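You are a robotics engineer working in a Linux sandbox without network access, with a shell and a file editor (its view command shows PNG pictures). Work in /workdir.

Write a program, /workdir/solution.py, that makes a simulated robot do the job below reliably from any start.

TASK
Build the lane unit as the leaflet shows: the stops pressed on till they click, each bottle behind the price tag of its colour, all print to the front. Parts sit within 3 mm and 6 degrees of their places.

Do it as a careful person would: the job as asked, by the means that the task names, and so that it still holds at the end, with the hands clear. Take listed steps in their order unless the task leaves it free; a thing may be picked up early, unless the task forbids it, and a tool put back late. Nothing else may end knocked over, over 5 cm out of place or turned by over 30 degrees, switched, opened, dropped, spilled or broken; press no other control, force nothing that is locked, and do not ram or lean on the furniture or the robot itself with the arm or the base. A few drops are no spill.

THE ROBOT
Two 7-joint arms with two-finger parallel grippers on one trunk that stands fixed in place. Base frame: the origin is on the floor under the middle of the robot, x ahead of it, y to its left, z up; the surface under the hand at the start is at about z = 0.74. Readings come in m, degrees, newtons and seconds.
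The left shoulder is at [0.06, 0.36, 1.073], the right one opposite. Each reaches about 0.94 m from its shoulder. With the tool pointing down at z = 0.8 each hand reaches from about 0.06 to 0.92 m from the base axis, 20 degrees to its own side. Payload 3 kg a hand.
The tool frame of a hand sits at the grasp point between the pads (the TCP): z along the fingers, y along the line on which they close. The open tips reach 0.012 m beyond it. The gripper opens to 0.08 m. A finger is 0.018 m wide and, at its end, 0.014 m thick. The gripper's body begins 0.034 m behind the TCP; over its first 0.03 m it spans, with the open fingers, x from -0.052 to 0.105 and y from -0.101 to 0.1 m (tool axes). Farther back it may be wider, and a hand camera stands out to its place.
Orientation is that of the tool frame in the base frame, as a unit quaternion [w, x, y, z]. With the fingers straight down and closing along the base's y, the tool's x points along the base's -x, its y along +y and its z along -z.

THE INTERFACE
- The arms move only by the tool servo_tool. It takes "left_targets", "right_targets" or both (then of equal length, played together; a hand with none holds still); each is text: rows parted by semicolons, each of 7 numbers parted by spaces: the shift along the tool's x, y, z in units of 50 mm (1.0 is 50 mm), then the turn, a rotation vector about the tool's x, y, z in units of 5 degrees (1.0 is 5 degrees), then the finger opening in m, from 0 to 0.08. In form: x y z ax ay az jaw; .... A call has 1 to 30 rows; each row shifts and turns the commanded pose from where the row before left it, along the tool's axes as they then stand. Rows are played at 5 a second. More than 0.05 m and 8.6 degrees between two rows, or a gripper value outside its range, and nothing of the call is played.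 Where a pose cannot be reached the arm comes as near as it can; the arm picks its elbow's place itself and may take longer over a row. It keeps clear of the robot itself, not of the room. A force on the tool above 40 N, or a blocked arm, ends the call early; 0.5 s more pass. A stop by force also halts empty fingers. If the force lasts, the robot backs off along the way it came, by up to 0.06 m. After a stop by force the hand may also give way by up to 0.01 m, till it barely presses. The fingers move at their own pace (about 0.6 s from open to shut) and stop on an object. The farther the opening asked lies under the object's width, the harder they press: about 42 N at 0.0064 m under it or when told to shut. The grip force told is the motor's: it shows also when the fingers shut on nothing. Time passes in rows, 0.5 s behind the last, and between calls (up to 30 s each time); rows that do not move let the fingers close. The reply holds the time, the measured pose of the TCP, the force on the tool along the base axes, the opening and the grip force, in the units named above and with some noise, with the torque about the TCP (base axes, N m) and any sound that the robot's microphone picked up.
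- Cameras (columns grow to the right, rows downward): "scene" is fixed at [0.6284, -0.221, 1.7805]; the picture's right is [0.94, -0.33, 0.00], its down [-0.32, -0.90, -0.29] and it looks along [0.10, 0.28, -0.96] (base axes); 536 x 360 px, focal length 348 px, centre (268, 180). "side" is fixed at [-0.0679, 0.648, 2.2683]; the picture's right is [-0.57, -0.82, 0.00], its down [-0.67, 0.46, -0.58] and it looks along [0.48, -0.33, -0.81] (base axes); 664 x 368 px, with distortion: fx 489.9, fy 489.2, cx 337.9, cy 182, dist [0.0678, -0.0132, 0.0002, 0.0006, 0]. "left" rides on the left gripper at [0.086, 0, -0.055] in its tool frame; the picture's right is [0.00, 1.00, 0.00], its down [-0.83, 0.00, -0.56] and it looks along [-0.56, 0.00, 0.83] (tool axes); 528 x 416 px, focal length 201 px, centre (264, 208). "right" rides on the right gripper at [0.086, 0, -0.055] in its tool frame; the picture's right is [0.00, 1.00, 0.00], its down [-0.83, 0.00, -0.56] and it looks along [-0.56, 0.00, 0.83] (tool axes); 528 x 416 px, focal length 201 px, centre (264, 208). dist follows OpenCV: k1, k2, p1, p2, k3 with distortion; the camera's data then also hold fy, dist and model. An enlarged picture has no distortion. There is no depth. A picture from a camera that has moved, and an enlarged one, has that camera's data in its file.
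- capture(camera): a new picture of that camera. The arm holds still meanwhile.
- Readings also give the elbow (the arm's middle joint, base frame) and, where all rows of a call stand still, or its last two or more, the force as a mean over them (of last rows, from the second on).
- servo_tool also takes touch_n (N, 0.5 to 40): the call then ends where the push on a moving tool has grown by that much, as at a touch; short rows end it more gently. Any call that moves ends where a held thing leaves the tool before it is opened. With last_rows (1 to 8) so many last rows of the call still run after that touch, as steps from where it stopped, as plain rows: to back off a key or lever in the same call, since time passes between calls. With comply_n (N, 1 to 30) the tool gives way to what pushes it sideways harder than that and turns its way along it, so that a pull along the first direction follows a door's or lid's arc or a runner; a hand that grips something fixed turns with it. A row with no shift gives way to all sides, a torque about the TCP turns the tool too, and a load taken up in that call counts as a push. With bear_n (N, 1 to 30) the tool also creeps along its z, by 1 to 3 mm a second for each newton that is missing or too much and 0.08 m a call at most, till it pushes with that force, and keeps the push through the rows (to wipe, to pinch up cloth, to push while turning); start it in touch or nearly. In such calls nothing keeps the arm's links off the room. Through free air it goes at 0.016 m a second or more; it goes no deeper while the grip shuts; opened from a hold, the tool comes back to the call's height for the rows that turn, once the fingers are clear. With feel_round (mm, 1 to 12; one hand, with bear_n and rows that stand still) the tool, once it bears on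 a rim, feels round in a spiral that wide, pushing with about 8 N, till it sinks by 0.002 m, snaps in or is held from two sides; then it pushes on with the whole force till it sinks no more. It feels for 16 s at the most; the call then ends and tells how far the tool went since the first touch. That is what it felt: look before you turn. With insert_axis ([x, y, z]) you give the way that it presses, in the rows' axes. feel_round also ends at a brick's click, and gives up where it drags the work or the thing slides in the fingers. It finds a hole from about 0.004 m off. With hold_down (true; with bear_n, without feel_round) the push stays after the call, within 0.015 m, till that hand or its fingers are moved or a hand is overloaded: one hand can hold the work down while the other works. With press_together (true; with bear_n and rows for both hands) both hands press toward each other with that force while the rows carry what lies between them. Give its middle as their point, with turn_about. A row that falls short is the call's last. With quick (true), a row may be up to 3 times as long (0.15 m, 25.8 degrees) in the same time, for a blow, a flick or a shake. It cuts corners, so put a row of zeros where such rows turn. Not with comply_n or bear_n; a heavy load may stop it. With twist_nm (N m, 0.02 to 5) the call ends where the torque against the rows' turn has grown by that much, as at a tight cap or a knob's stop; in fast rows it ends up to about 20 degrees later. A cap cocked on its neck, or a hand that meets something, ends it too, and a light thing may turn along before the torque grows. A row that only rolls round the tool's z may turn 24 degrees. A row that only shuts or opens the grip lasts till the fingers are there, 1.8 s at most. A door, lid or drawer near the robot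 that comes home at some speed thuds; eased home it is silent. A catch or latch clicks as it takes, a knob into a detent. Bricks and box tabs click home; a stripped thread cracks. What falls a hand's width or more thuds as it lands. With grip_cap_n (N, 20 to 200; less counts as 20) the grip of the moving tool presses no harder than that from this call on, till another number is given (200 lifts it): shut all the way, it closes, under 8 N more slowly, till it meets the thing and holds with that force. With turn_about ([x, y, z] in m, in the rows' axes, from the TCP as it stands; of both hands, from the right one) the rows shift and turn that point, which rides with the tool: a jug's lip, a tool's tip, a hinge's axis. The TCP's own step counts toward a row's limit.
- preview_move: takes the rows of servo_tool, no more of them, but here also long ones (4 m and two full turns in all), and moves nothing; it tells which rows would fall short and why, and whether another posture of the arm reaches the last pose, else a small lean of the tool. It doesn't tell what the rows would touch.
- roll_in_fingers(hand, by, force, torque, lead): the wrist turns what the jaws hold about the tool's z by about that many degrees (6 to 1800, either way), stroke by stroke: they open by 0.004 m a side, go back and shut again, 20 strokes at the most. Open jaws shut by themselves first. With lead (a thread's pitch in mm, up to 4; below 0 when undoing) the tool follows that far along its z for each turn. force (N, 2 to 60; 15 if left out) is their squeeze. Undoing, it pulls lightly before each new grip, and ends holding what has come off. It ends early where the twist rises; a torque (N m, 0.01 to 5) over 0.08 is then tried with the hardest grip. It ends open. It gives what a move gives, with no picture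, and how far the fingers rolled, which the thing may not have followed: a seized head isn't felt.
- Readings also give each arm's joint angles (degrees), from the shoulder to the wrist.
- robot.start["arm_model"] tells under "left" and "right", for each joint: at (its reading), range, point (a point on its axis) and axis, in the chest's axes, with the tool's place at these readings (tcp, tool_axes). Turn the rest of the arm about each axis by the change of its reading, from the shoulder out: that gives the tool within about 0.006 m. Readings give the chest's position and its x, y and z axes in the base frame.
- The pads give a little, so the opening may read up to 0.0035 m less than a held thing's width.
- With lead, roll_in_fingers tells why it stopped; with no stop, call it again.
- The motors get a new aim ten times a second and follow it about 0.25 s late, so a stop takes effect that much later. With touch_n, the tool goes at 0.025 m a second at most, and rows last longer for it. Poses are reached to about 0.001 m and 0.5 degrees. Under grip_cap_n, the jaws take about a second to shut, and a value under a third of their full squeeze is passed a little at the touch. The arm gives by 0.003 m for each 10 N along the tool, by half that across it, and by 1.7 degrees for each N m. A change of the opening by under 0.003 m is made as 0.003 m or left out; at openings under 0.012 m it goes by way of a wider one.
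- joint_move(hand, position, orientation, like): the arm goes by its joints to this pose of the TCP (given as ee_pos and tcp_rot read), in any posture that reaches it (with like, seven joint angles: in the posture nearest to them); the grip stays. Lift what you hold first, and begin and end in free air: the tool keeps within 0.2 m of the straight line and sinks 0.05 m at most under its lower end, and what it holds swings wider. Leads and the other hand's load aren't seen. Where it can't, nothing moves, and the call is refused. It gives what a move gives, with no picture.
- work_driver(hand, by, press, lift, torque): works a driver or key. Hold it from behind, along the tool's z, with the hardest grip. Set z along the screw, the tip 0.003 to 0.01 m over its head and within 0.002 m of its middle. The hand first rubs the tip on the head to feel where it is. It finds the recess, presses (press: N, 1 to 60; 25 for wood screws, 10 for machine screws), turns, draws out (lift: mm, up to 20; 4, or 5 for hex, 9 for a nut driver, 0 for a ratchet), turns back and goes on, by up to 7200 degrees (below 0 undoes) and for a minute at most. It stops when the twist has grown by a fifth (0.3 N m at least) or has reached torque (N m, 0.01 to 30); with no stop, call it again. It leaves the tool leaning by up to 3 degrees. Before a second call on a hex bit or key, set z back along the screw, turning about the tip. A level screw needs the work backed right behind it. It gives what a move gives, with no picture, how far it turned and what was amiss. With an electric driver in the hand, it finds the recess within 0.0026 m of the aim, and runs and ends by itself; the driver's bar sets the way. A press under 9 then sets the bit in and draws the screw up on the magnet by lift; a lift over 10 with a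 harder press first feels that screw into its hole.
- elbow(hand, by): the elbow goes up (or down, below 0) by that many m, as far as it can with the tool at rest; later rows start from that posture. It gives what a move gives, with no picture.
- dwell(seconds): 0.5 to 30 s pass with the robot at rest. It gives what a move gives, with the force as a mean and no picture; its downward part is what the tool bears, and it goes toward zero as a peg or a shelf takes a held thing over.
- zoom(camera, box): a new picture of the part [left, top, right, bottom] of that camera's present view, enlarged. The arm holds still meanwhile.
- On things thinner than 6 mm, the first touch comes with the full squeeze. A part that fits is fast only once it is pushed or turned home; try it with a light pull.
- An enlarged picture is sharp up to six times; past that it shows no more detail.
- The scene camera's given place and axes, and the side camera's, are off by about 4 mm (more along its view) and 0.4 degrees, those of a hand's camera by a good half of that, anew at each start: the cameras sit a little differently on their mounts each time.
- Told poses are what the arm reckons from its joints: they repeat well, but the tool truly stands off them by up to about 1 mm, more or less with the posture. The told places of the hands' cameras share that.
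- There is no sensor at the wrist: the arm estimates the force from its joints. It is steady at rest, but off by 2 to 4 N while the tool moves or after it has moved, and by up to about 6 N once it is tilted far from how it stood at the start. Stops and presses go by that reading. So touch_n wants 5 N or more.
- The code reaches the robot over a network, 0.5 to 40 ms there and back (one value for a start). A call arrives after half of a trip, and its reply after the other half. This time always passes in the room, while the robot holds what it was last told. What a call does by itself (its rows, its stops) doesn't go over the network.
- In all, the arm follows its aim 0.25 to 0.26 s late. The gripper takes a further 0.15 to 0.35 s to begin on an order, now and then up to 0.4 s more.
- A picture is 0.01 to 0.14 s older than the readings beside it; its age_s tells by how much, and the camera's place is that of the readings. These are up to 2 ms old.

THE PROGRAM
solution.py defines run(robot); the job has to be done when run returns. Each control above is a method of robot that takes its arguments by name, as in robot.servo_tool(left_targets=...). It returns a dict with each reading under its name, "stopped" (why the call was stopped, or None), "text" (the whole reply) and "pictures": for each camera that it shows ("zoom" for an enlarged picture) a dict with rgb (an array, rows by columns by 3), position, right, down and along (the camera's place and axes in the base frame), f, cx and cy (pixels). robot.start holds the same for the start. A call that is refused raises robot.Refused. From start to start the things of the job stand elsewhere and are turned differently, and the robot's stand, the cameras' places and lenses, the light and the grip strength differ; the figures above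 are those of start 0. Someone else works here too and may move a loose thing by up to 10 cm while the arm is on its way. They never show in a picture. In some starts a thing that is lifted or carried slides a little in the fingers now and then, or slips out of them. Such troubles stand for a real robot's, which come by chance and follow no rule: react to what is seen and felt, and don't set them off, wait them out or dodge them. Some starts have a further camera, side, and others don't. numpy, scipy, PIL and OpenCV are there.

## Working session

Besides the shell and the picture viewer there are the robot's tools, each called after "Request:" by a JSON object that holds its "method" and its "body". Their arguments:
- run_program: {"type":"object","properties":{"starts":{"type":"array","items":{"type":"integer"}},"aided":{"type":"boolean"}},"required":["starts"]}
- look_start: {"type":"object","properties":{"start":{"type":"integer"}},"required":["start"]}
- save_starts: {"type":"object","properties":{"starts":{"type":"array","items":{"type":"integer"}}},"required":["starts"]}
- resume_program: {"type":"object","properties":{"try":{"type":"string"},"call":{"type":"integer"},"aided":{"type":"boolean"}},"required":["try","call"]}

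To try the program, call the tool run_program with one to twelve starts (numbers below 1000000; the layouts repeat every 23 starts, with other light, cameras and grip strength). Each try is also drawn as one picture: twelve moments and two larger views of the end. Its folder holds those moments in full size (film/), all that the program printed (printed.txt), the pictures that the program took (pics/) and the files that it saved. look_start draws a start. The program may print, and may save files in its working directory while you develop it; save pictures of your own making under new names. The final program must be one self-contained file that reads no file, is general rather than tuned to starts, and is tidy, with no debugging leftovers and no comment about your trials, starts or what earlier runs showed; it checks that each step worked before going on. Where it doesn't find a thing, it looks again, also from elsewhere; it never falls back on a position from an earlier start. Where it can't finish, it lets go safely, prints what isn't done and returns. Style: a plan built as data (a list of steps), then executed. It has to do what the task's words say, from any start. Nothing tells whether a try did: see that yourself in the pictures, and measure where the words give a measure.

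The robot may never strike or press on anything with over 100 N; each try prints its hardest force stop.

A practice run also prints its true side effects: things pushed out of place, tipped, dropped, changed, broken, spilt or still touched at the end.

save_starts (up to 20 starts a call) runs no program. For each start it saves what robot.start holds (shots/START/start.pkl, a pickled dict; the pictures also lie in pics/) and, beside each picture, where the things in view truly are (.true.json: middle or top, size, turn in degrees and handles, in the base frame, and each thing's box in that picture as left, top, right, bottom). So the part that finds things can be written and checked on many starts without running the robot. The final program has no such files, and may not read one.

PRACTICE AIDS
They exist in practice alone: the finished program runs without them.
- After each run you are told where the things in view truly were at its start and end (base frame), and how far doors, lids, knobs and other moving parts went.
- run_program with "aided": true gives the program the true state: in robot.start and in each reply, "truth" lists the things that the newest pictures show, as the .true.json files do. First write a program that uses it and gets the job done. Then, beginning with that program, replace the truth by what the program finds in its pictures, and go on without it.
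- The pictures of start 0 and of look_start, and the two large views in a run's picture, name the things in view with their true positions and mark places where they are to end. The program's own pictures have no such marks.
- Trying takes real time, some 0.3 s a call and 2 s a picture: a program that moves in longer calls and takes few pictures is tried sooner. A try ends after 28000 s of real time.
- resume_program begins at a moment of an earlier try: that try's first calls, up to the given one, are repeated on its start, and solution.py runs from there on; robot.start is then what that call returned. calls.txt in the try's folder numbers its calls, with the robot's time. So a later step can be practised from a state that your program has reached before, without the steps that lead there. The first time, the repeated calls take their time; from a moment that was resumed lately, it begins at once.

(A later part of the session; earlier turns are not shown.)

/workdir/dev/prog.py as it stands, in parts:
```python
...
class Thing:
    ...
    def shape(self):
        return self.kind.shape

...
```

Request:
{"method": "run_program", "body": {"starts": [41,52,53,54,55,56,57,58,59,60,61,62]}}

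```text
start 41: the program ran to its end; ended at 1300 s after 936 calls; force stops 0; side effects: none; picture: runs/027_start41/film.png
truly, at the start (base frame, m): lane divider middle [0.665, 0.437, 0.77], turned -90.0 degrees; lane divider middle [0.665, 0.392, 0.77], turned -90.0 degrees; lane divider middle [0.665, 0.347, 0.77], turned -90.0 degrees; lane divider middle [0.665, 0.302, 0.77], turned -90.0 degrees; front fence middle [0.802, 0.38, 0.764], turned -90.0 degrees; back board middle [0.868, 0.38, 0.821], turned -90.0 degrees; price tag middle [0.745, -0.26, 0.763], turned -90.0 degrees; small shampoo bottle middle [0.812, -0.171, 0.791], turned -80.0 degrees; price tag middle [0.745, -0.11, 0.763], turned -90.0 degrees; small conditioner bottle middle [0.838, -0.291, 0.791], turned 5.0 degrees; price tag middle [0.745, -0.185, 0.763], turned -90.0 degrees; small conditioner bottle middle [0.828, -0.081, 0.791], turned -95.0 degrees; lane stop middle [0.684, -0.06, 0.77], turned -78.0 degrees; lane stop middle [0.694, -0.197, 0.77], turned -93.0 degrees; lane stop middle [0.616, -0.264, 0.755], turned -70.0 degrees; lane unit base middle [0.765, 0.1, 0.755], turned -90.0 degrees
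truly, at the end (base frame, m): lane divider middle [0.778, 0.016, 0.778], turned -90.0 degrees; lane divider middle [0.778, 0.128, 0.778], turned -90.0 degrees; lane divider middle [0.778, 0.184, 0.778], turned -90.0 degrees; lane divider middle [0.778, 0.072, 0.778], turned -90.0 degrees; front fence middle [0.724, 0.1, 0.772], turned -90.0 degrees; back board middle [0.832, 0.1, 0.829], turned -90.0 degrees; price tag middle [0.698, 0.156, 0.771], turned -90.0 degrees; small shampoo bottle middle [0.743, 0.155, 0.805], turned -90.0 degrees; price tag middle [0.698, 0.1, 0.771], turned -91.0 degrees; small conditioner bottle middle [0.744, 0.101, 0.805], turned -91.0 degrees; price tag middle [0.698, 0.044, 0.771], turned -90.0 degrees; small conditioner bottle middle [0.744, 0.044, 0.805], turned -90.0 degrees; lane stop middle [0.774, 0.156, 0.784], turned -90.0 degrees; lane stop middle [0.774, 0.044, 0.784], turned -91.0 degrees; lane stop middle [0.774, 0.1, 0.784], turned -90.0 degrees
green tag: the part slipped out of the fingers
front fence: the part cannot be brought to its place
front fence: the part cannot be brought to its place
front fence: the part cannot be brought to its place
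The lane unit is built.

start 52: the program ran to its end; ended at 1045 s after 741 calls; force stops 0; side effects: none; picture: runs/027_start52/film.png
truly, at the start (base frame, m): lane divider middle [0.665, 0.287, 0.77], turned -90.0 degrees; lane divider middle [0.665, 0.242, 0.77], turned -90.0 degrees; lane divider middle [0.665, 0.197, 0.77], turned -90.0 degrees; lane divider middle [0.665, 0.152, 0.77], turned -90.0 degrees; front fence middle [0.802, 0.23, 0.764], turned -90.0 degrees; back board middle [0.868, 0.23, 0.821], turned -90.0 degrees; price tag middle [0.745, -0.41, 0.763], turned -90.0 degrees; small shampoo bottle middle [0.955, -0.317, 0.791], turned -59.0 degrees; price tag middle [0.745, -0.26, 0.763], turned -90.0 degrees; small conditioner bottle middle [0.79, -0.467, 0.791], turned -123.0 degrees; price tag middle [0.745, -0.335, 0.763], turned -90.0 degrees; small conditioner bottle middle [0.946, -0.23, 0.791], turned -79.0 degrees; lane stop middle [0.631, -0.189, 0.755], turned 160.0 degrees; lane stop middle [0.609, -0.29, 0.77], turned -64.0 degrees; lane stop middle [0.655, -0.399, 0.77], turned -60.0 degrees; lane unit base middle [0.765, -0.05, 0.755], turned -90.0 degrees
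truly, at the end (base frame, m): lane divider middle [0.776, -0.079, 0.778], turned -90.0 degrees; lane divider middle [0.776, 0.033, 0.778], turned -90.0 degrees; lane divider middle [0.776, -0.135, 0.778], turned -90.0 degrees; lane divider middle [0.776, -0.023, 0.778], turned -90.0 degrees; front fence middle [0.722, -0.051, 0.772], turned -90.0 degrees; back board middle [0.831, -0.051, 0.829], turned -90.0 degrees; price tag middle [0.697, 0.005, 0.771], turned -90.0 degrees; small shampoo bottle middle [0.743, 0.006, 0.805], turned -90.0 degrees; price tag middle [0.697, -0.05, 0.771], turned -91.0 degrees; small conditioner bottle middle [0.742, -0.05, 0.805], turned -91.0 degrees; price tag middle [0.696, -0.107, 0.771], turned -90.0 degrees; small conditioner bottle middle [0.742, -0.104, 0.805], turned -92.0 degrees; lane stop middle [0.772, 0.005, 0.784], turned -90.0 degrees; lane stop middle [0.772, -0.107, 0.784], turned -90.0 degrees; lane stop middle [0.772, -0.051, 0.784], turned -90.0 degrees
left stop: the part slipped out of the fingers
front fence: the part slipped out of the fingers
green bottle: the part does not sit in its place
The lane unit is built.

start 53: the program ran to its end; ended at 3310 s after 1756 calls; force stops 0; side effects: none; picture: runs/027_start53/film.png
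truly, at the start (base frame, m): lane divider middle [0.665, 0.387, 0.77], turned -90.0 degrees; lane divider middle [0.665, 0.342, 0.77], turned -90.0 degrees; lane divider middle [0.665, 0.297, 0.77], turned -90.0 degrees; lane divider middle [0.665, 0.252, 0.77], turned -90.0 degrees; front fence middle [0.802, 0.33, 0.764], turned -90.0 degrees; back board middle [0.868, 0.33, 0.821], turned -90.0 degrees; price tag middle [0.745, -0.31, 0.763], turned -90.0 degrees; small shampoo bottle middle [0.859, -0.247, 0.791], turned -114.0 degrees; price tag middle [0.745, -0.16, 0.763], turned -90.0 degrees; small conditioner bottle middle [0.909, -0.341, 0.791], turned -132.0 degrees; price tag middle [0.745, -0.235, 0.763], turned -90.0 degrees; small conditioner bottle middle [0.903, -0.114, 0.791], turned -51.0 degrees; lane stop middle [0.623, -0.168, 0.77], turned -103.0 degrees; lane stop middle [0.656, -0.238, 0.77], turned -122.0 degrees; lane stop middle [0.63, -0.317, 0.755], turned 35.0 degrees; lane unit base middle [0.765, 0.05, 0.755], turned -90.0 degrees
truly, at the end (base frame, m): lane divider middle [0.665, 0.387, 0.77], turned -90.0 degrees; lane divider middle [0.665, 0.342, 0.77], turned -90.0 degrees; lane divider middle [0.665, 0.297, 0.77], turned -90.0 degrees; lane divider middle [0.665, 0.252, 0.77], turned -90.0 degrees; front fence middle [0.802, 0.33, 0.764], turned -90.0 degrees; back board middle [0.868, 0.33, 0.821], turned -90.0 degrees; price tag middle [0.745, -0.31, 0.763], turned -90.0 degrees; small shampoo bottle middle [0.859, -0.247, 0.791], turned -114.0 degrees; price tag middle [0.745, -0.16, 0.763], turned -90.0 degrees; small conditioner bottle middle [0.909, -0.341, 0.791], turned -132.0 degrees; price tag middle [0.745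, -0.235, 0.763], turned -90.0 degrees; small conditioner bottle middle [0.903, -0.114, 0.791], turned -51.0 degrees; lane stop middle [0.684, -0.012, 0.784], turned -93.0 degrees; lane stop middle [0.689, 0.1, 0.784], turned -92.0 degrees; lane stop middle [0.687, 0.044, 0.784], turned -92.0 degrees
middle stop: the part slipped out of the fingers
middle stop: the part slipped out of the fingers
middle stop: the part slipped out of the fingers
middle stop: the part is nowhere to be seen
middle stop: the part cannot be brought to its place
middle stop: the fingers do not get hold of the part
middle stop: the fingers do not get hold of the part
middle stop: the fingers do not get hold of the part
Not done: middle stop, left divider, middle left divider, middle right divider, right divider, green tag, yellow tag, orange tag, front fence, green bottle, yellow bottle, orange bottle, back board.

start 54: the program ran to its end; ended at 3859 s after 2490 calls; force stops 0; side effects: none; picture: runs/027_start54/film.png
truly, at the start (base frame, m): lane divider middle [0.665, 0.338, 0.77], turned -90.0 degrees; lane divider middle [0.665, 0.293, 0.77], turned -90.0 degrees; lane divider middle [0.665, 0.247, 0.77], turned -90.0 degrees; lane divider middle [0.665, 0.202, 0.77], turned -90.0 degrees; front fence middle [0.802, 0.28, 0.764], turned -90.0 degrees; back board middle [0.868, 0.28, 0.821], turned -90.0 degrees; price tag middle [0.745, -0.36, 0.763], turned -90.0 degrees; small shampoo bottle middle [0.819, -0.306, 0.791], turned -54.0 degrees; price tag middle [0.745, -0.21, 0.763], turned -90.0 degrees; small conditioner bottle middle [0.879, -0.325, 0.791], turned 43.0 degrees; price tag middle [0.745, -0.285, 0.763], turned -90.0 degrees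; small conditioner bottle middle [0.848, -0.181, 0.791], turned -66.0 degrees; lane stop middle [0.656, -0.165, 0.77], turned -47.0 degrees; lane stop middle [0.592, -0.217, 0.77], turned -104.0 degrees; lane stop middle [0.664, -0.334, 0.77], turned -33.0 degrees; lane unit base middle [0.765, 0.0, 0.755], turned -90.0 degrees
truly, at the end (base frame, m): lane divider middle [0.778, 0.084, 0.778], turned -90.0 degrees; lane divider middle [0.778, -0.084, 0.778], turned -90.0 degrees; lane divider middle [0.778, 0.028, 0.778], turned -90.0 degrees; lane divider middle [0.778, -0.028, 0.778], turned -89.0 degrees; front fence middle [0.723, 0.0, 0.772], turned -90.0 degrees; back board middle [0.868, 0.28, 0.821], turned -90.0 degrees; price tag middle [0.697, 0.055, 0.771], turned -90.0 degrees; small shampoo bottle middle [0.743, 0.055, 0.805], turned -89.0 degrees; price tag middle [0.698, -0.001, 0.771], turned -89.0 degrees; small conditioner bottle middle [0.879, -0.325, 0.791], turned 43.0 degrees; price tag middle [0.698, -0.056, 0.771], turned -90.0 degrees; small conditioner bottle middle [0.744, -0.055, 0.805], turned -91.0 degrees; lane stop middle [0.773, -0.056, 0.784], turned -90.0 degrees; lane stop middle [0.773, 0.0, 0.784], turned -90.0 degrees; lane stop middle [0.773, 0.056, 0.784], turned -90.0 degrees
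yellow bottle: the part cannot be brought to its place
yellow bottle: the part cannot be brought to its place
yellow bottle: the part cannot be brought to its place
yellow bottle: the part cannot be brought to its place
yellow bottle: the part cannot be brought to its place
yellow bottle: the part cannot be brought to its place
yellow bottle: the part cannot be brought to its place
yellow bottle: the part cannot be brought to its place
Not done: yellow bottle, back board.

start 55: the program ran to its end; ended at 820 s after 575 calls; force stops 0; side effects: none; picture: runs/027_start55/film.png
truly, at the start (base frame, m): lane divider middle [0.665, 0.287, 0.77], turned -90.0 degrees; lane divider middle [0.665, 0.242, 0.77], turned -90.0 degrees; lane divider middle [0.665, 0.197, 0.77], turned -90.0 degrees; lane divider middle [0.665, 0.152, 0.77], turned -90.0 degrees; front fence middle [0.802, 0.23, 0.764], turned -90.0 degrees; back board middle [0.868, 0.23, 0.821], turned -90.0 degrees; price tag middle [0.745, -0.41, 0.763], turned -90.0 degrees; small shampoo bottle middle [0.896, -0.322, 0.791], turned -41.0 degrees; price tag middle [0.745, -0.26, 0.763], turned -90.0 degrees; small conditioner bottle middle [0.96, -0.357, 0.791], turned -94.0 degrees; price tag middle [0.745, -0.335, 0.763], turned -90.0 degrees; small conditioner bottle middle [0.849, -0.233, 0.791], turned -76.0 degrees; lane stop middle [0.609, -0.207, 0.77], turned -95.0 degrees; lane stop middle [0.67, -0.313, 0.755], turned -123.0 degrees; lane stop middle [0.588, -0.433, 0.77], turned -79.0 degrees; lane unit base middle [0.765, -0.05, 0.755], turned -90.0 degrees
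truly, at the end (base frame, m): lane divider middle [0.777, -0.078, 0.778], turned -90.0 degrees; lane divider middle [0.776, 0.034, 0.778], turned -90.0 degrees; lane divider middle [0.778, -0.133, 0.778], turned -90.0 degrees; lane divider middle [0.777, -0.022, 0.778], turned -90.0 degrees; front fence middle [0.722, -0.05, 0.772], turned -90.0 degrees; back board middle [0.831, -0.049, 0.829], turned -90.0 degrees; price tag middle [0.697, 0.006, 0.771], turned -90.0 degrees; small shampoo bottle middle [0.742, 0.006, 0.805], turned -91.0 degrees; price tag middle [0.697, -0.05, 0.771], turned -89.0 degrees; small conditioner bottle middle [0.742, -0.05, 0.805], turned -94.0 degrees; price tag middle [0.697, -0.107, 0.771], turned -89.0 degrees; small conditioner bottle middle [0.743, -0.106, 0.805], turned -90.0 degrees; lane stop middle [0.772, 0.006, 0.784], turned -90.0 degrees; lane stop middle [0.773, -0.05, 0.784], turned -90.0 degrees; lane stop middle [0.773, -0.106, 0.784], turned -90.0 degrees
The lane unit is built.

start 56: the program ran to its end; ended at 703 s after 522 calls; force stops 0; side effects: none; picture: runs/027_start56/film.png
truly, at the start (base frame, m): lane divider middle [0.665, 0.388, 0.77], turned -90.0 degrees; lane divider middle [0.665, 0.343, 0.77], turned -90.0 degrees; lane divider middle [0.665, 0.297, 0.77], turned -90.0 degrees; lane divider middle [0.665, 0.252, 0.77], turned -90.0 degrees; front fence middle [0.802, 0.33, 0.764], turned -90.0 degrees; back board middle [0.868, 0.33, 0.821], turned -90.0 degrees; price tag middle [0.745, -0.31, 0.763], turned -90.0 degrees; small shampoo bottle middle [0.818, -0.265, 0.791], turned -45.0 degrees; price tag middle [0.745, -0.16, 0.763], turned -90.0 degrees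; small conditioner bottle middle [0.905, -0.341, 0.791], turned 142.0 degrees; price tag middle [0.745, -0.235, 0.763], turned -90.0 degrees; small conditioner bottle middle [0.817, -0.117, 0.791], turned 11.0 degrees; lane stop middle [0.605, -0.038, 0.77], turned -42.0 degrees; lane stop middle [0.659, -0.116, 0.77], turned -115.0 degrees; lane stop middle [0.599, -0.193, 0.77], turned -51.0 degrees
truly, at the end (base frame, m): lane divider middle [0.778, 0.078, 0.778], turned -90.0 degrees; lane divider middle [0.777, 0.134, 0.778], turned -90.0 degrees; lane divider middle [0.777, -0.034, 0.778], turned -90.0 degrees; lane divider middle [0.778, 0.022, 0.778], turned -90.0 degrees; front fence middle [0.723, 0.05, 0.772], turned -90.0 degrees; back board middle [0.831, 0.051, 0.829], turned -90.0 degrees; price tag middle [0.697, 0.106, 0.771], turned -90.0 degrees; small shampoo bottle middle [0.743, 0.106, 0.805], turned -90.0 degrees; price tag middle [0.698, 0.05, 0.771], turned -90.0 degrees; small conditioner bottle middle [0.743, 0.05, 0.805], turned -89.0 degrees; price tag middle [0.698, -0.006, 0.771], turned -90.0 degrees; small conditioner bottle middle [0.744, -0.006, 0.805], turned -91.0 degrees; lane stop middle [0.773, -0.006, 0.784], turned -90.0 degrees; lane stop middle [0.773, 0.106, 0.784], turned -89.0 degrees; lane stop middle [0.773, 0.05, 0.784], turned -90.0 degrees
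The lane unit is built.

start 57: the program ran to its end; ended at 743 s after 566 calls; force stops 0; side effects: none; picture: runs/027_start57/film.png
truly, at the start (base frame, m): lane divider middle [0.665, 0.388, 0.77], turned -90.0 degrees; lane divider middle [0.665, 0.343, 0.77], turned -90.0 degrees; lane divider middle [0.665, 0.297, 0.77], turned -90.0 degrees; lane divider middle [0.665, 0.252, 0.77], turned -90.0 degrees; front fence middle [0.802, 0.33, 0.764], turned -90.0 degrees; back board middle [0.868, 0.33, 0.821], turned -90.0 degrees; price tag middle [0.745, -0.31, 0.763], turned -90.0 degrees; small shampoo bottle middle [0.812, -0.234, 0.791], turned -53.0 degrees; price tag middle [0.745, -0.16, 0.763], turned -90.0 degrees; small conditioner bottle middle [0.834, -0.31, 0.791], turned -171.0 degrees; price tag middle [0.745, -0.235, 0.763], turned -90.0 degrees; small conditioner bottle middle [0.859, -0.12, 0.791], turned -98.0 degrees; lane stop middle [0.693, -0.174, 0.77], turned -71.0 degrees; lane stop middle [0.681, -0.294, 0.77], turned -97.0 degrees; lane stop middle [0.607, -0.219, 0.755], turned -172.0 degrees; lane unit base middle [0.765, 0.05, 0.755], turned -90.0 degrees
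truly, at the end (base frame, m): lane divider middle [0.778, 0.078, 0.778], turned -90.0 degrees; lane divider middle [0.778, 0.134, 0.778], turned -90.0 degrees; lane divider middle [0.778, -0.034, 0.778], turned -90.0 degrees; lane divider middle [0.778, 0.022, 0.778], turned -90.0 degrees; front fence middle [0.724, 0.05, 0.772], turned -90.0 degrees; back board middle [0.832, 0.05, 0.829], turned -90.0 degrees; price tag middle [0.698, 0.106, 0.771], turned -90.0 degrees; small shampoo bottle middle [0.744, 0.107, 0.805], turned -90.0 degrees; price tag middle [0.698, 0.05, 0.771], turned -90.0 degrees; small conditioner bottle middle [0.744, 0.05, 0.805], turned -90.0 degrees; price tag middle [0.698, -0.006, 0.771], turned -90.0 degrees; small conditioner bottle middle [0.743, -0.007, 0.805], turned -91.0 degrees; lane stop middle [0.774, -0.006, 0.784], turned -90.0 degrees; lane stop middle [0.774, 0.05, 0.784], turned -90.0 degrees; lane stop middle [0.773, 0.106, 0.784], turned -89.0 degrees
The lane unit is built.

start 58: the program ran to its end; ended at 720 s after 533 calls; force stops 0; side effects: none; picture: runs/027_start58/film.png
truly, at the start (base frame, m): lane divider middle [0.665, 0.337, 0.77], turned -90.0 degrees; lane divider middle [0.665, 0.292, 0.77], turned -90.0 degrees; lane divider middle [0.665, 0.247, 0.77], turned -90.0 degrees; lane divider middle [0.665, 0.202, 0.77], turned -90.0 degrees; front fence middle [0.802, 0.28, 0.764], turned -90.0 degrees; back board middle [0.868, 0.28, 0.821], turned -90.0 degrees; price tag middle [0.745, -0.36, 0.763], turned -90.0 degrees; small shampoo bottle middle [0.843, -0.3, 0.791], turned -97.0 degrees; price tag middle [0.745, -0.21, 0.763], turned -90.0 degrees; small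 conditioner bottle middle [0.93, -0.38, 0.791], turned -120.0 degrees; price tag middle [0.745, -0.285, 0.763], turned -90.0 degrees; small conditioner bottle middle [0.859, -0.187, 0.791], turned 82.0 degrees; lane stop middle [0.667, -0.178, 0.77], turned -57.0 degrees; lane stop middle [0.65, -0.251, 0.77], turned -84.0 degrees; lane stop middle [0.64, -0.345, 0.755], turned -146.0 degrees; lane unit base middle [0.765, 0.0, 0.755], turned -90.0 degrees
truly, at the end (base frame, m): lane divider middle [0.778, 0.083, 0.778], turned -90.0 degrees; lane divider middle [0.778, -0.085, 0.778], turned -90.0 degrees; lane divider middle [0.778, 0.028, 0.778], turned -90.0 degrees; lane divider middle [0.778, -0.028, 0.778], turned -90.0 degrees; front fence middle [0.724, -0.001, 0.772], turned -90.0 degrees; back board middle [0.832, 0.0, 0.829], turned -90.0 degrees; price tag middle [0.698, 0.056, 0.771], turned -90.0 degrees; small shampoo bottle middle [0.744, 0.056, 0.805], turned -90.0 degrees; price tag middle [0.698, 0.0, 0.771], turned -90.0 degrees; small conditioner bottle middle [0.743, 0.0, 0.805], turned -90.0 degrees; price tag middle [0.698, -0.056, 0.771], turned -90.0 degrees; small conditioner bottle middle [0.744, -0.056, 0.805], turned -91.0 degrees; lane stop middle [0.774, 0.0, 0.784], turned -90.0 degrees; lane stop middle [0.774, -0.056, 0.784], turned -90.0 degrees; lane stop middle [0.774, 0.056, 0.784], turned -90.0 degrees
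The lane unit is built.

start 59: the program ran to its end; ended at 742 s after 561 calls; force stops 0; side effects: none; picture: runs/027_start59/film.png
truly, at the start (base frame, m): lane divider middle [0.665, 0.387, 0.77], turned -90.0 degrees; lane divider middle [0.665, 0.342, 0.77], turned -90.0 degrees; lane divider middle [0.665, 0.297, 0.77], turned -90.0 degrees; lane divider middle [0.665, 0.252, 0.77], turned -90.0 degrees; front fence middle [0.802, 0.33, 0.764], turned -90.0 degrees; back board middle [0.868, 0.33, 0.821], turned -90.0 degrees; price tag middle [0.745, -0.31, 0.763], turned -90.0 degrees; small shampoo bottle middle [0.935, -0.203, 0.791], turned -65.0 degrees; price tag middle [0.745, -0.16, 0.763], turned -90.0 degrees; small conditioner bottle middle [0.808, -0.306, 0.791], turned -132.0 degrees; price tag middle [0.745, -0.235, 0.763], turned -90.0 degrees; small conditioner bottle middle [0.832, -0.106, 0.791], turned -115.0 degrees; lane stop middle [0.603, -0.083, 0.755], turned -43.0 degrees; lane stop middle [0.629, -0.211, 0.77], turned -100.0 degrees; lane stop middle [0.634, -0.313, 0.755], turned -170.0 degrees; lane unit base middle [0.765, 0.05, 0.755], turned -90.0 degrees
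truly, at the end (base frame, m): lane divider middle [0.778, 0.078, 0.778], turned -90.0 degrees; lane divider middle [0.778, 0.133, 0.778], turned -90.0 degrees; lane divider middle [0.778, -0.034, 0.778], turned -90.0 degrees; lane divider middle [0.778, 0.022, 0.778], turned -90.0 degrees; front fence middle [0.724, 0.05, 0.772], turned -90.0 degrees; back board middle [0.833, 0.05, 0.829], turned -90.0 degrees; price tag middle [0.698, 0.106, 0.771], turned -90.0 degrees; small shampoo bottle middle [0.744, 0.104, 0.805], turned -91.0 degrees; price tag middle [0.698, 0.05, 0.771], turned -90.0 degrees; small conditioner bottle middle [0.745, 0.049, 0.805], turned -90.0 degrees; price tag middle [0.698, -0.006, 0.771], turned -90.0 degrees; small conditioner bottle middle [0.744, -0.006, 0.805], turned -91.0 degrees; lane stop middle [0.774, 0.106, 0.784], turned -89.0 degrees; lane stop middle [0.774, -0.006, 0.784], turned -91.0 degrees; lane stop middle [0.774, 0.05, 0.784], turned -90.0 degrees
The lane unit is built.

start 60: the program ran to its end; ended at 2217 s after 1409 calls; force stops 0; side effects: none; picture: runs/027_start60/film.png
truly, at the start (base frame, m): lane divider middle [0.665, 0.387, 0.77], turned -90.0 degrees; lane divider middle [0.665, 0.342, 0.77], turned -90.0 degrees; lane divider middle [0.665, 0.297, 0.77], turned -90.0 degrees; lane divider middle [0.665, 0.252, 0.77], turned -90.0 degrees; front fence middle [0.802, 0.33, 0.764], turned -90.0 degrees; back board middle [0.868, 0.33, 0.821], turned -90.0 degrees; price tag middle [0.745, -0.31, 0.763], turned -90.0 degrees; small shampoo bottle middle [0.941, -0.152, 0.791], turned 48.0 degrees; price tag middle [0.745, -0.16, 0.763], turned -90.0 degrees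; small conditioner bottle middle [0.844, -0.234, 0.791], turned -118.0 degrees; price tag middle [0.745, -0.235, 0.763], turned -90.0 degrees; small conditioner bottle middle [0.793, -0.211, 0.791], turned -87.0 degrees; lane stop middle [0.592, -0.116, 0.77], turned -52.0 degrees; lane stop middle [0.69, -0.128, 0.77], turned -88.0 degrees; lane stop middle [0.599, -0.237, 0.77], turned -91.0 degrees; lane unit base middle [0.765, 0.05, 0.755], turned -90.0 degrees
truly, at the end (base frame, m): lane divider middle [0.777, 0.078, 0.778], turned -90.0 degrees; lane divider middle [0.777, 0.133, 0.778], turned -90.0 degrees; lane divider middle [0.777, -0.034, 0.778], turned -90.0 degrees; lane divider middle [0.777, 0.022, 0.778], turned -90.0 degrees; front fence middle [0.724, 0.05, 0.772], turned -90.0 degrees; back board middle [0.832, 0.05, 0.829], turned -90.0 degrees; price tag middle [0.698, 0.106, 0.771], turned -90.0 degrees; small shampoo bottle middle [0.744, 0.107, 0.805], turned -90.0 degrees; price tag middle [0.697, 0.05, 0.771], turned -90.0 degrees; small conditioner bottle middle [0.743, 0.049, 0.805], turned -90.0 degrees; price tag middle [0.697, -0.006, 0.771], turned -90.0 degrees; small conditioner bottle middle [0.743, -0.006, 0.805], turned -91.0 degrees; lane stop middle [0.773, -0.006, 0.784], turned -91.0 degrees; lane stop middle [0.773, 0.106, 0.784], turned -90.0 degrees; lane stop middle [0.773, 0.05, 0.784], turned -91.0 degrees
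green bottle: the part is nowhere to be seen
green bottle: the part is nowhere to be seen
green bottle: the part is nowhere to be seen
green bottle: the part is nowhere to be seen
The lane unit is built.

start 61: the program ran to its end; ended at 722 s after 555 calls; force stops 0; side effects: none; picture: runs/027_start61/film.png
truly, at the start (base frame, m): lane divider middle [0.665, 0.337, 0.77], turned -90.0 degrees; lane divider middle [0.665, 0.292, 0.77], turned -90.0 degrees; lane divider middle [0.665, 0.247, 0.77], turned -90.0 degrees; lane divider middle [0.665, 0.202, 0.77], turned -90.0 degrees; front fence middle [0.802, 0.28, 0.764], turned -90.0 degrees; back board middle [0.868, 0.28, 0.821], turned -90.0 degrees; price tag middle [0.745, -0.36, 0.763], turned -90.0 degrees; small shampoo bottle middle [0.931, -0.266, 0.791], turned -69.0 degrees; price tag middle [0.745, -0.21, 0.763], turned -90.0 degrees; small conditioner bottle middle [0.955, -0.354, 0.791], turned -52.0 degrees; price tag middle [0.745, -0.285, 0.763], turned -90.0 degrees; small conditioner bottle middle [0.814, -0.226, 0.791], turned -85.0 degrees; lane stop middle [0.616, -0.161, 0.77], turned -94.0 degrees; lane stop middle [0.679, -0.225, 0.77], turned -63.0 degrees; lane stop middle [0.598, -0.241, 0.755], turned -148.0 degrees; lane unit base middle [0.765, 0.0, 0.755], turned -90.0 degrees
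truly, at the end (base frame, m): lane divider middle [0.778, 0.084, 0.778], turned -90.0 degrees; lane divider middle [0.778, -0.085, 0.778], turned -90.0 degrees; lane divider middle [0.778, 0.028, 0.778], turned -90.0 degrees; lane divider middle [0.778, -0.028, 0.778], turned -90.0 degrees; front fence middle [0.724, 0.0, 0.772], turned -90.0 degrees; back board middle [0.833, 0.0, 0.829], turned -90.0 degrees; price tag middle [0.698, 0.056, 0.771], turned -90.0 degrees; small shampoo bottle middle [0.743, 0.056, 0.805], turned -90.0 degrees; price tag middle [0.698, 0.0, 0.771], turned -91.0 degrees; small conditioner bottle middle [0.744, -0.001, 0.805], turned -90.0 degrees; price tag middle [0.698, -0.057, 0.771], turned -90.0 degrees; small conditioner bottle middle [0.744, -0.056, 0.805], turned -91.0 degrees; lane stop middle [0.774, 0.0, 0.784], turned -90.0 degrees; lane stop middle [0.774, -0.056, 0.784], turned -90.0 degrees; lane stop middle [0.774, 0.056, 0.784], turned -90.0 degrees
The lane unit is built.

start 62: the program ran to its end; ended at 745 s after 553 calls; force stops 0; side effects: none; picture: runs/027_start62/film.png
truly, at the start (base frame, m): lane divider middle [0.665, 0.388, 0.77], turned -90.0 degrees; lane divider middle [0.665, 0.343, 0.77], turned -90.0 degrees; lane divider middle [0.665, 0.297, 0.77], turned -90.0 degrees; lane divider middle [0.665, 0.252, 0.77], turned -90.0 degrees; front fence middle [0.802, 0.33, 0.764], turned -90.0 degrees; back board middle [0.868, 0.33, 0.821], turned -90.0 degrees; price tag middle [0.745, -0.31, 0.763], turned -90.0 degrees; small shampoo bottle middle [0.84, -0.218, 0.791], turned -110.0 degrees; price tag middle [0.745, -0.16, 0.763], turned -90.0 degrees; small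 conditioner bottle middle [0.865, -0.285, 0.791], turned -114.0 degrees; price tag middle [0.745, -0.235, 0.763], turned -90.0 degrees; small conditioner bottle middle [0.83, -0.093, 0.791], turned -82.0 degrees; lane stop middle [0.651, -0.119, 0.755], turned -69.0 degrees; lane stop middle [0.608, -0.19, 0.77], turned -93.0 degrees; lane stop middle [0.646, -0.336, 0.755], turned 118.0 degrees; lane unit base middle [0.765, 0.05, 0.755], turned -90.0 degrees
truly, at the end (base frame, m): lane divider middle [0.778, 0.078, 0.778], turned -90.0 degrees; lane divider middle [0.778, 0.134, 0.778], turned -90.0 degrees; lane divider middle [0.778, -0.034, 0.778], turned -90.0 degrees; lane divider middle [0.778, 0.022, 0.778], turned -90.0 degrees; front fence middle [0.724, 0.05, 0.772], turned -90.0 degrees; back board middle [0.832, 0.05, 0.829], turned -90.0 degrees; price tag middle [0.698, 0.106, 0.771], turned -90.0 degrees; small shampoo bottle middle [0.743, 0.107, 0.805], turned -90.0 degrees; price tag middle [0.698, 0.05, 0.771], turned -90.0 degrees; small conditioner bottle middle [0.744, 0.049, 0.805], turned -91.0 degrees; price tag middle [0.698, -0.006, 0.771], turned -90.0 degrees; small conditioner bottle middle [0.744, -0.005, 0.805], turned -92.0 degrees; lane stop middle [0.774, 0.106, 0.784], turned -90.0 degrees; lane stop middle [0.774, -0.006, 0.784], turned -90.0 degrees; lane stop middle [0.774, 0.05, 0.784], turned -91.0 degrees
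The lane unit is built.
```

```bash
cd /workdir; W=200 dev/lg 027_start41 | grep -A26 '===== front fence' | head -50; echo; W=200 dev/lg 027_start54 | grep -A36 '===== yellow bottle' | head -44
```

```text
[404] ===== front fence 910s
[404] ROUTE fence/pale blue left 61 (0 -79 31) w4 lean50 r702 q(47 87 -62) -> lean50 r600 q(45 78 -42) via 9s
[409] check fence/pale blue sup 0.92 e 0.96 len 4.4 moved (1.4 3.5 -0.0)(-0.0 -0.0 0.1) 
[411] ROUTE fence/pale blue left 63 (0 79 31) w4 lean45 r709 q(-42 89 63) -> lean45 r496 q(-64 52 42) via 8s
[412] preview left hand would fall short: row 6, 7, 8 (row 6: joint 2, 7 at its end (1 is at the shoulder); short by 0.015 m and 15.0 degrees; another posture of the arm reaches the la
[413] preview left hand would fall short: row 6, 7, 8 (row 6: joint 2, 7 at its end (1 is at the shoulder); short by 0.013 m and 13.0 degrees; another posture of the arm reaches the la
[414] preview left hand would fall short: row 6, 7, 8 (row 6: joint 2, 7 at its end (1 is at the shoulder); short by 0.011 m and 11.0 degrees; another posture of the arm reaches the la
[417] check fence/pale blue sup 0.94 e 0.96 len 4.0 moved (-2.0 -4.5 -0.0)(0.0 -0.0 -0.5) 
[417] ROUTE fence/pale blue left 58 (0 -79 31) w4 lean50 r700 q(47 86 -61) -> lean50 r600 q(45 78 -42) via 3s
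[418] preview left hand would fall short: row 6, 7, 8 (row 6: joint 6 at its end (1 is at the shoulder); short by 0.035 m and 29.0 degrees; another posture of the arm reaches the last 
[419] preview left hand would fall short: row 6, 7, 8 (row 6: joint 5, 6 at its end (1 is at the shoulder); short by 0.037 m and 31.0 degrees; another posture of the arm reaches the la
[420] preview left hand would fall short: row 5, 6, 7, 8 (row 5: joint 7 at its end (1 is at the shoulder); short by 0.036 m and 29.0 degrees; another posture of the arm reaches the la
[423] check fence/pale blue sup 0.93 e 0.97 len 4.4 moved (1.8 5.3 0.0)(0.0 0.0 0.4) 
[425] ROUTE fence/pale blue left 62 (0 79 31) w4 lean40 r703 q(-38 85 63) -> lean40 r430 q(-84 36 38) via 3s
[426] preview left hand would fall short: row 6, 7, 8 (row 6: joint 2, 7 at its end (1 is at the shoulder); short by 0.02 m and 16.0 degrees; another posture of the arm reaches the las
[427] preview left hand would fall short: row 6, 7, 8 (row 6: joint 2, 7 at its end (1 is at the shoulder); short by 0.018 m and 15.0 degrees; another posture of the arm reaches the la
[428] preview left hand would fall short: row 6, 7, 8 (row 6: joint 2, 7 at its end (1 is at the shoulder); short by 0.016 m and 13.0 degrees; another posture of the arm reaches the la
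[431] check fence/pale blue sup 0.95 e 0.97 len 2.5 moved (-0.5 -6.6 -0.0)(0.0 0.0 -0.4) 
[433] ROUTE fence/pale blue left 58 (0 -79 31) w4 lean50 r702 q(47 87 -62) -> lean50 r600 q(45 78 -42) via 8s
[434] preview left hand would fall short: row 6, 7, 8 (row 6: joint 5, 6 at its end (1 is at the shoulder); short by 0.038 m and 31.0 degrees; another posture of the arm reaches the la
[435] preview left hand would fall short: row 5, 6, 7, 8 (row 5: joint 7 at its end (1 is at the shoulder); short by 0.03 m and 24.0 degrees; another posture of the arm reaches the las
[436] preview left hand would fall short: row 4, 5, 6, 7, 8 (row 4: joint 7 at its end (1 is at the shoulder); short by 0.004 m and 3.0 degrees; another posture of the arm reaches the 
[439] check fence/pale blue sup 0.94 e 0.96 len 4.4 moved (0.0 7.2 -0.0)(0.0 0.0 0.5) 
[441] ROUTE fence/pale blue left 59 (0 79 31) w4 lean40 r702 q(-38 85 63) -> lean40 r430 q(-84 36 38) via 8s
[442] preview left hand would fall short: row 6, 7, 8 (row 6: joint 2, 7 at its end (1 is at the shoulder); short by 0.02 m and 16.0 degrees; another posture of the arm reaches the las
[443] preview left hand would fall short: row 6, 7, 8 (row 6: joint 2, 7 at its end (1 is at the shoulder); short by 0.018 m and 14.0 degrees; another posture of the arm reaches the la
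[444] preview left hand would fall short: row 6, 7, 8 (row 6: joint 2, 7 at its end (1 is at the shoulder); short by 0.016 m and 13.0 degrees; another posture of the arm reaches the la
--
[474] ===== front fence 1050s
[474] ROUTE fence/pale blue left 60 (0 -79 31) w4 lean50 r701 q(47 87 -62) -> lean50 r600 q(45 78 -42) via 5s
[475] preview left hand would fall short: row 6, 7, 8 (row 6: joint 6 at its end (1 is at the shoulder); short by 0.035 m and 29.0 degrees; another posture of the arm reaches the last 
[476] preview left hand would fall short: row 6, 7, 8 (row 6: joint 5, 6 at its end (1 is at the shoulder); short by 0.037 m and 31.0 degrees; another posture of the arm reaches the la
[477] preview left hand would fall short: row 5, 6, 7, 8 (row 5: joint 7 at its end (1 is at the shoulder); short by 0.036 m and 30.0 degrees; another posture of the arm reaches the la
[480] check fence/pale blue sup 0.93 e 0.96 len 4.4 moved (1.4 3.1 -0.0)(0.0 -0.0 0.5) 
[482] ROUTE fence/pale blue left 63 (0 79 31) w4 lean45 r708 q(-42 88 63) -> lean45 r496 q(-64 52 42) via 6s
[483] preview left hand would fall short: row 6, 7, 8 (row 6: joint 2, 7 at its end (1 is at the shoulder); short by 0.02 m and 16.0 degrees; another posture of the arm reaches the las
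[484] preview left hand would fall short: row 6, 7, 8 (row 6: joint 2, 7 at its end (1 is at the shoulder); short by 0.017 m and 14.0 degrees; another posture of the arm reaches the la
[487] check fence/pale blue sup 0.90 e 0.96 len 4.5 moved (-1.8 -3.8 0.0)(-0.0 -0.0 -0.5) 
[489] ROUTE fence/pale blue left 59 (0 -79 31) w4 lean50 r700 q(47 87 -61) -> lean50 r600 q(45 78 -42) via 12s
[490] preview left hand would fall short: row 6, 7, 8 (row 6: joint 6 at its end (1 is at the shoulder); short by 0.035 m and 29.0 degrees; another posture of the arm reaches the last 
[491] preview left hand would fall short: row 6, 7, 8 (row 6: joint 5, 6 at its end (1 is at the shoulder); short by 0.038 m and 31.0 degrees; another posture of the arm reaches the la
[492] preview left hand would fall short: row 5, 6, 7, 8 (row 5: joint 7 at its end (1 is at the shoulder); short by 0.036 m and 29.0 degrees; another posture of the arm reaches the la
[495] check fence/pale blue sup 0.89 e 0.93 len 4.4 moved (1.5 3.1 -0.0)(-0.0 0.0 0.4) 
[497] ROUTE fence/pale blue left 64 (0 79 31) w4 lean45 r709 q(-42 89 63) -> lean45 r496 q(-64 52 42) via 11s
[498] preview left hand would fall short: row 6, 7, 8 (row 6: joint 2, 7 at its end (1 is at the shoulder); short by 0.014 m and 15.0 degrees; another posture of the arm reaches the la
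[499] preview left hand would fall short: row 6, 7, 8 (row 6: joint 2, 7 at its end (1 is at the shoulder); short by 0.013 m and 13.0 degrees; another posture of the arm reaches the la
[500] preview left hand would fall short: row 6, 7, 8 (row 6: joint 2, 7 at its end (1 is at the shoulder); short by 0.011 m and 11.0 degrees; another posture of the arm reaches the la
[503] check fence/pale blue sup 0.94 e 0.96 len 4.0 moved (-1.5 -2.8 -0.0)(0.0 -0.0 -0.4) 
[503] ROUTE fence/pale blue left 59 (0 -79 31) w4 lean50 r700 q(47 87 -61) -> lean50 r600 q(45 78 -42) via 12s
[504] preview left hand would fall short: row 6, 7, 8 (row 6: joint 6 at its end (1 is at the shoulder); short by 0.035 m and 29.0 degrees; another posture of the arm reaches the last 

[466] ===== yellow bottle 977s
[466] ROUTE bottle/yellow right 34 (0 0 90) w38 lean35 r671 q(-39 47 -103) -> lean35 r509 q(36 64 46) via 6s
[471] find bottle/yellow LOST None UNFACED  0s 
[471] check bottle/yellow LOST moved None 
[472] preview right hand would fall short: row 5, 6, 7, 8 (row 5: joint 7 at its end (1 is at the shoulder); short by 0.004 m and 6.0 degrees; another posture of the arm reaches the la
[473] preview right hand would fall short: row 5, 6, 7, 8 (row 5: joint 7 at its end (1 is at the shoulder); short by 0.005 m and 8.0 degrees; another posture of the arm reaches the la
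[474] preview right hand would fall short: row 5, 6, 7, 8 (row 5: joint 7 at its end (1 is at the shoulder); short by 0.009 m and 13.0 degrees; another posture of the arm reaches the l
[484] find bottle/yellow sup 0.54 e 0.43 len 16.4 (879.5 -324.4 740.0)(0.0 -0.0 133.7)   12s 
[493] find bottle/yellow sup 0.57 e 0.43 len 17.3 (879.0 -324.1 740.0)(0.0 0.0 134.3)   13s 
[493] ROUTE bottle/yellow right 34 (0 0 90) w38 lean35 r670 q(-39 47 -103) -> lean35 r509 q(36 64 46) via 3s
[496] find bottle/yellow LOST None UNFACED  0s 
[496] check bottle/yellow LOST moved None 
[497] preview right hand would fall short: row 5, 6, 7, 8 (row 5: joint 7 at its end (1 is at the shoulder); short by 0.002 m and 7.0 degrees; another posture of the arm reaches the la
[498] preview right hand would fall short: row 5, 6, 7, 8 (row 5: joint 7 at its end (1 is at the shoulder); short by 0.003 m and 9.0 degrees; another posture of the arm reaches the la
[499] preview right hand would fall short: row 5, 6, 7, 8 (row 5: joint 7 at its end (1 is at the shoulder); short by 0.005 m and 13.0 degrees; another posture of the arm reaches the l
[509] find bottle/yellow sup 0.51 e 0.41 len 16.1 (878.5 -324.3 740.0)(-0.0 0.0 134.5)   18s 
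[518] find bottle/yellow sup 0.59 e 0.45 len 17.3 (879.1 -324.1 740.0)(0.0 0.0 134.5)   20s 
[518] ROUTE bottle/yellow right 34 (0 0 90) w38 lean35 r670 q(-39 47 -103) -> lean35 r509 q(36 64 46) via 7s
[521] find bottle/yellow LOST None UNFACED  0s 
[521] check bottle/yellow LOST moved None 
[522] preview right hand would fall short: row 5, 6, 7, 8 (row 5: joint 7 at its end (1 is at the shoulder); short by 0.003 m and 7.0 degrees; another posture of the arm reaches the la
[523] preview right hand would fall short: row 5, 6, 7, 8 (row 5: joint 7 at its end (1 is at the shoulder); short by 0.004 m and 9.0 degrees; another posture of the arm reaches the la
[524] preview right hand would fall short: row 5, 6, 7, 8 (row 5: joint 7 at its end (1 is at the shoulder); short by 0.005 m and 13.0 degrees; another posture of the arm reaches the l
[534] find bottle/yellow sup 0.50 e 0.40 len 16.1 (878.3 -324.4 740.0)(0.0 0.0 134.5)   13s 
[543] find bottle/yellow sup 0.60 e 0.46 len 17.3 (879.1 -324.1 740.0)(-0.0 0.0 134.8)   6s 
[543] ROUTE bottle/yellow right 34 (0 0 90) w38 lean35 r669 q(-39 46 -103) -> lean35 r509 q(36 64 46) via 2s
[546] find bottle/yellow LOST None UNFACED  0s 
[546] check bottle/yellow LOST moved None 
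[547] preview right hand would fall short: row 5, 6, 7, 8 (row 5: joint 7 at its end (1 is at the shoulder); short by 0.003 m and 7.0 degrees; another posture of the arm reaches the la
[548] preview right hand would fall short: row 5, 6, 7, 8 (row 5: joint 7 at its end (1 is at the shoulder); short by 0.003 m and 9.0 degrees; another posture of the arm reaches the la
[549] preview right hand would fall short: row 5, 6, 7, 8 (row 5: joint 7 at its end (1 is at the shoulder); short by 0.005 m and 13.0 degrees; another posture of the arm reaches the l
[559] find bottle/yellow sup 0.51 e 0.40 len 16.0 (878.5 -324.4 740.0)(-0.0 0.0 134.5)   8s 
[568] find bottle/yellow sup 0.56 e 0.42 len 17.2 (879.1 -324.1 740.0)(-0.0 0.0 134.1)   8s 
[568] ROUTE bottle/yellow right 34 (0 0 90) w38 lean35 r670 q(-39 47 -103) -> lean35 r509 q(36 64 46) via 3s
[571] find bottle/yellow LOST None UNFACED  0s 
[571] check bottle/yellow LOST moved None 
[572] preview right hand would fall short: row 5, 6, 7, 8 (row 5: joint 7 at its end (1 is at the shoulder); short by 0.003 m and 7.0 degrees; another posture of the arm reaches the la
--
[699] ===== yellow bottle 1406s
[700] preview right hand would fall short: row 5, 6, 7, 8 (row 5: joint 7 at its end (1 is at the shoulder); short by 0.003 m and 7.0 degrees; another posture of the arm reaches the la
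[701] preview right hand would fall short: row 5, 6, 7, 8 (row 5: joint 7 at its end (1 is at the shoulder); short by 0.003 m and 9.0 degrees; another posture of the arm reaches the la
[702] preview right hand would fall short: row 5, 6, 7, 8 (row 5: joint 7 at its end (1 is at the shoulder); short by 0.005 m and 13.0 degrees; another posture of the arm reaches the l
[712] find bottle/yellow sup 0.55 e 0.43 len 16.3 (879.0 -324.4 740.0)(-0.0 -0.0 133.9)   5s 
[721] find bottle/yellow sup 0.58 e 0.43 len 17.4 (878.9 -324.4 740.0)(-0.0 0.0 134.1)   4s 
```

```bash
cd /workdir && ls runs/027_start54 | grep -E '^o4[6-9]' ; ls runs/027_start41 | grep -E '^o4[0-3]'; python3 - <<'EOF'
import cv2,numpy as np,glob
a=[cv2.imread(f) for f in ['runs/027_start54/o471_check.jpg','runs/027_start41/o409_check.jpg','runs/027_start41/o417_check.jpg']]
b=cv2.imread('runs/027_start54/o493_find.jpg'); print(b.shape,[x.shape for x in a])
top=np.hstack(a); b=cv2.resize(b,(top.shape[1],int(b.shape[0]*top.shape[1]/b.shape[1])))
cv2.imwrite('/tmp/m.png',cv2.resize(np.vstack([top,b]),None,fx=0.75,fy=0.75,interpolation=cv2.INTER_AREA))
EOF
cat dev/offline.py
```

```text
o471_check.jpg
o471_find.jpg
o484_find.jpg
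o493_find.jpg
o496_check.jpg
o496_find.jpg
o409_check.jpg
o417_check.jpg
o423_check.jpg
o431_check.jpg
o439_check.jpg
(624, 2376, 3) [(624, 792, 3), (624, 792, 3), (624, 792, 3)]
import sys,pickle,time,json; sys.path.insert(0,'/workdir/dev')
from prog import *
import prog
a=np.radians(34.22)
MOUNT=shift(86,0,-55); MOUNT[:3,:3]=np.array([[0,1,0],[-np.cos(a),0,-np.sin(a)],[-np.sin(a),0,np.cos(a)]]).T
def draw(p,things,S=2,col=(255,0,255),gamma=0.8,rot=True):
    im=cv2.resize(np.clip(255*(p.rgb/255)**gamma,0,255).astype(np.uint8),None,fx=S,fy=S,interpolation=cv2.INTER_CUBIC)
    for t in things:
        if t.pose is None: continue
        P,n,T,sp=outline(p,t,t.pose,[o for o in things if o is not t and o.pose is not None])
        if not len(P): continue
        for q,d,l in zip(P,T,sp):
            u=p.pixels(np.array([q-d*l*.25,q+d*l*.25]))*S-.5
            cv2.line(im,tuple((u[0]*16).astype(int)),tuple((u[1]*16).astype(int)),col,1,cv2.LINE_AA,4)
    return im[::-1,::-1] if rot else im
def sheet(ims,cols,out='/tmp/m.png'):
    h=max(i.shape[0] for i in ims); w=max(i.shape[1] for i in ims)
    ims=[np.pad(i,((0,h-i.shape[0]),(0,w-i.shape[1]),(0,0))) for i in ims]
    while len(ims)%cols: ims.append(ims[0]*0)
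    cv2.imwrite(out,np.ascontiguousarray(np.vstack([np.hstack(ims[i:i+cols]) for i in range(0,len(ims),cols)])[...,::-1]))
NAMES={BASE:'base',STOP:'stop',DIVIDER:'divider',TAG:'tag',FENCE:'fence',BOARD:'board',BOTTLE:'bottle',LEAFLET:'leaflet'}
def yaw_of(T): return np.degrees(np.arctan2(-T[0,1],T[1,1]))
def err(t,truth):
    if t.pose is None: return 'NONE'
    c=[x for x in truth if NAMES[t.kind] in x['name']]
    if not c: return f'{t.pose[:3,3].round(0)} yaw {yaw_of(t.pose):.1f}'
    x=min(c,key=lambda x:np.linalg.norm(np.array(x['centre'])*1000-t.middle))
    d=t.middle-np.array(x['centre'])*1000; dy=(yaw_of(t.pose)-x['yaw']-90+180)%360-180
    return f"{d.round(1)} "+(f"dyaw {dy:.1f}" if not x['tilt'] else f"lying up={t.pose[2,2]:.0f}")

import glob as _g
from PIL import Image as _I
def load(path):
    """scene, pictures, thing from a snapshot"""
    d=pickle.load(open(path,'rb')); folder=path.rsplit('/',1)[0]
    S=Scene(); al=[S.base,S.leaflet]+S.parts; S.top=np.array([d['top'].min(0),d['top'].max(0)],float)
    for t,v in zip(al,d['things']): t.pose,t.seat,t.sunk,t.faced,t.was=(*v,None)[:5]
    S.racks={al[k]:Thing(al[k].kind.holder,'table',T) for k,T in d.get('racks',{}).items()}
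    pics=[]
    for p in d['pics']:
        calls=[int(l.split()[0]) for l in open(folder+'/calls.txt') if l.split()[-1] in ('zoom','capture')]
        files=sorted((x for x in _g.glob(folder+'/pics/*.png') if '/000_' not in x),key=lambda x:int(x.rsplit('/',1)[1].split('_')[0]))
        f=files[calls.index(p['n'])-len(calls)]
        j=json.load(open(f[:-4]+'.json')); j['rgb']=np.array(_I.open(f).convert('RGB'))
        q=Picture(j,p['pose'],[(hand_shape(o),T) for o,T in p['hands']],p['tone']); q.tool=p['tool']; pics.append(q)
    return S,pics,None if d['thing'] is None else al[d['thing']]
def f_(v,n=1): return '('+' '.join(f'{x:.{n}f}' for x in np.ravel(v))+')'
def p_(T): return 'None' if T is None else f_(T[:3,3])+f_(rotvec(T))
```

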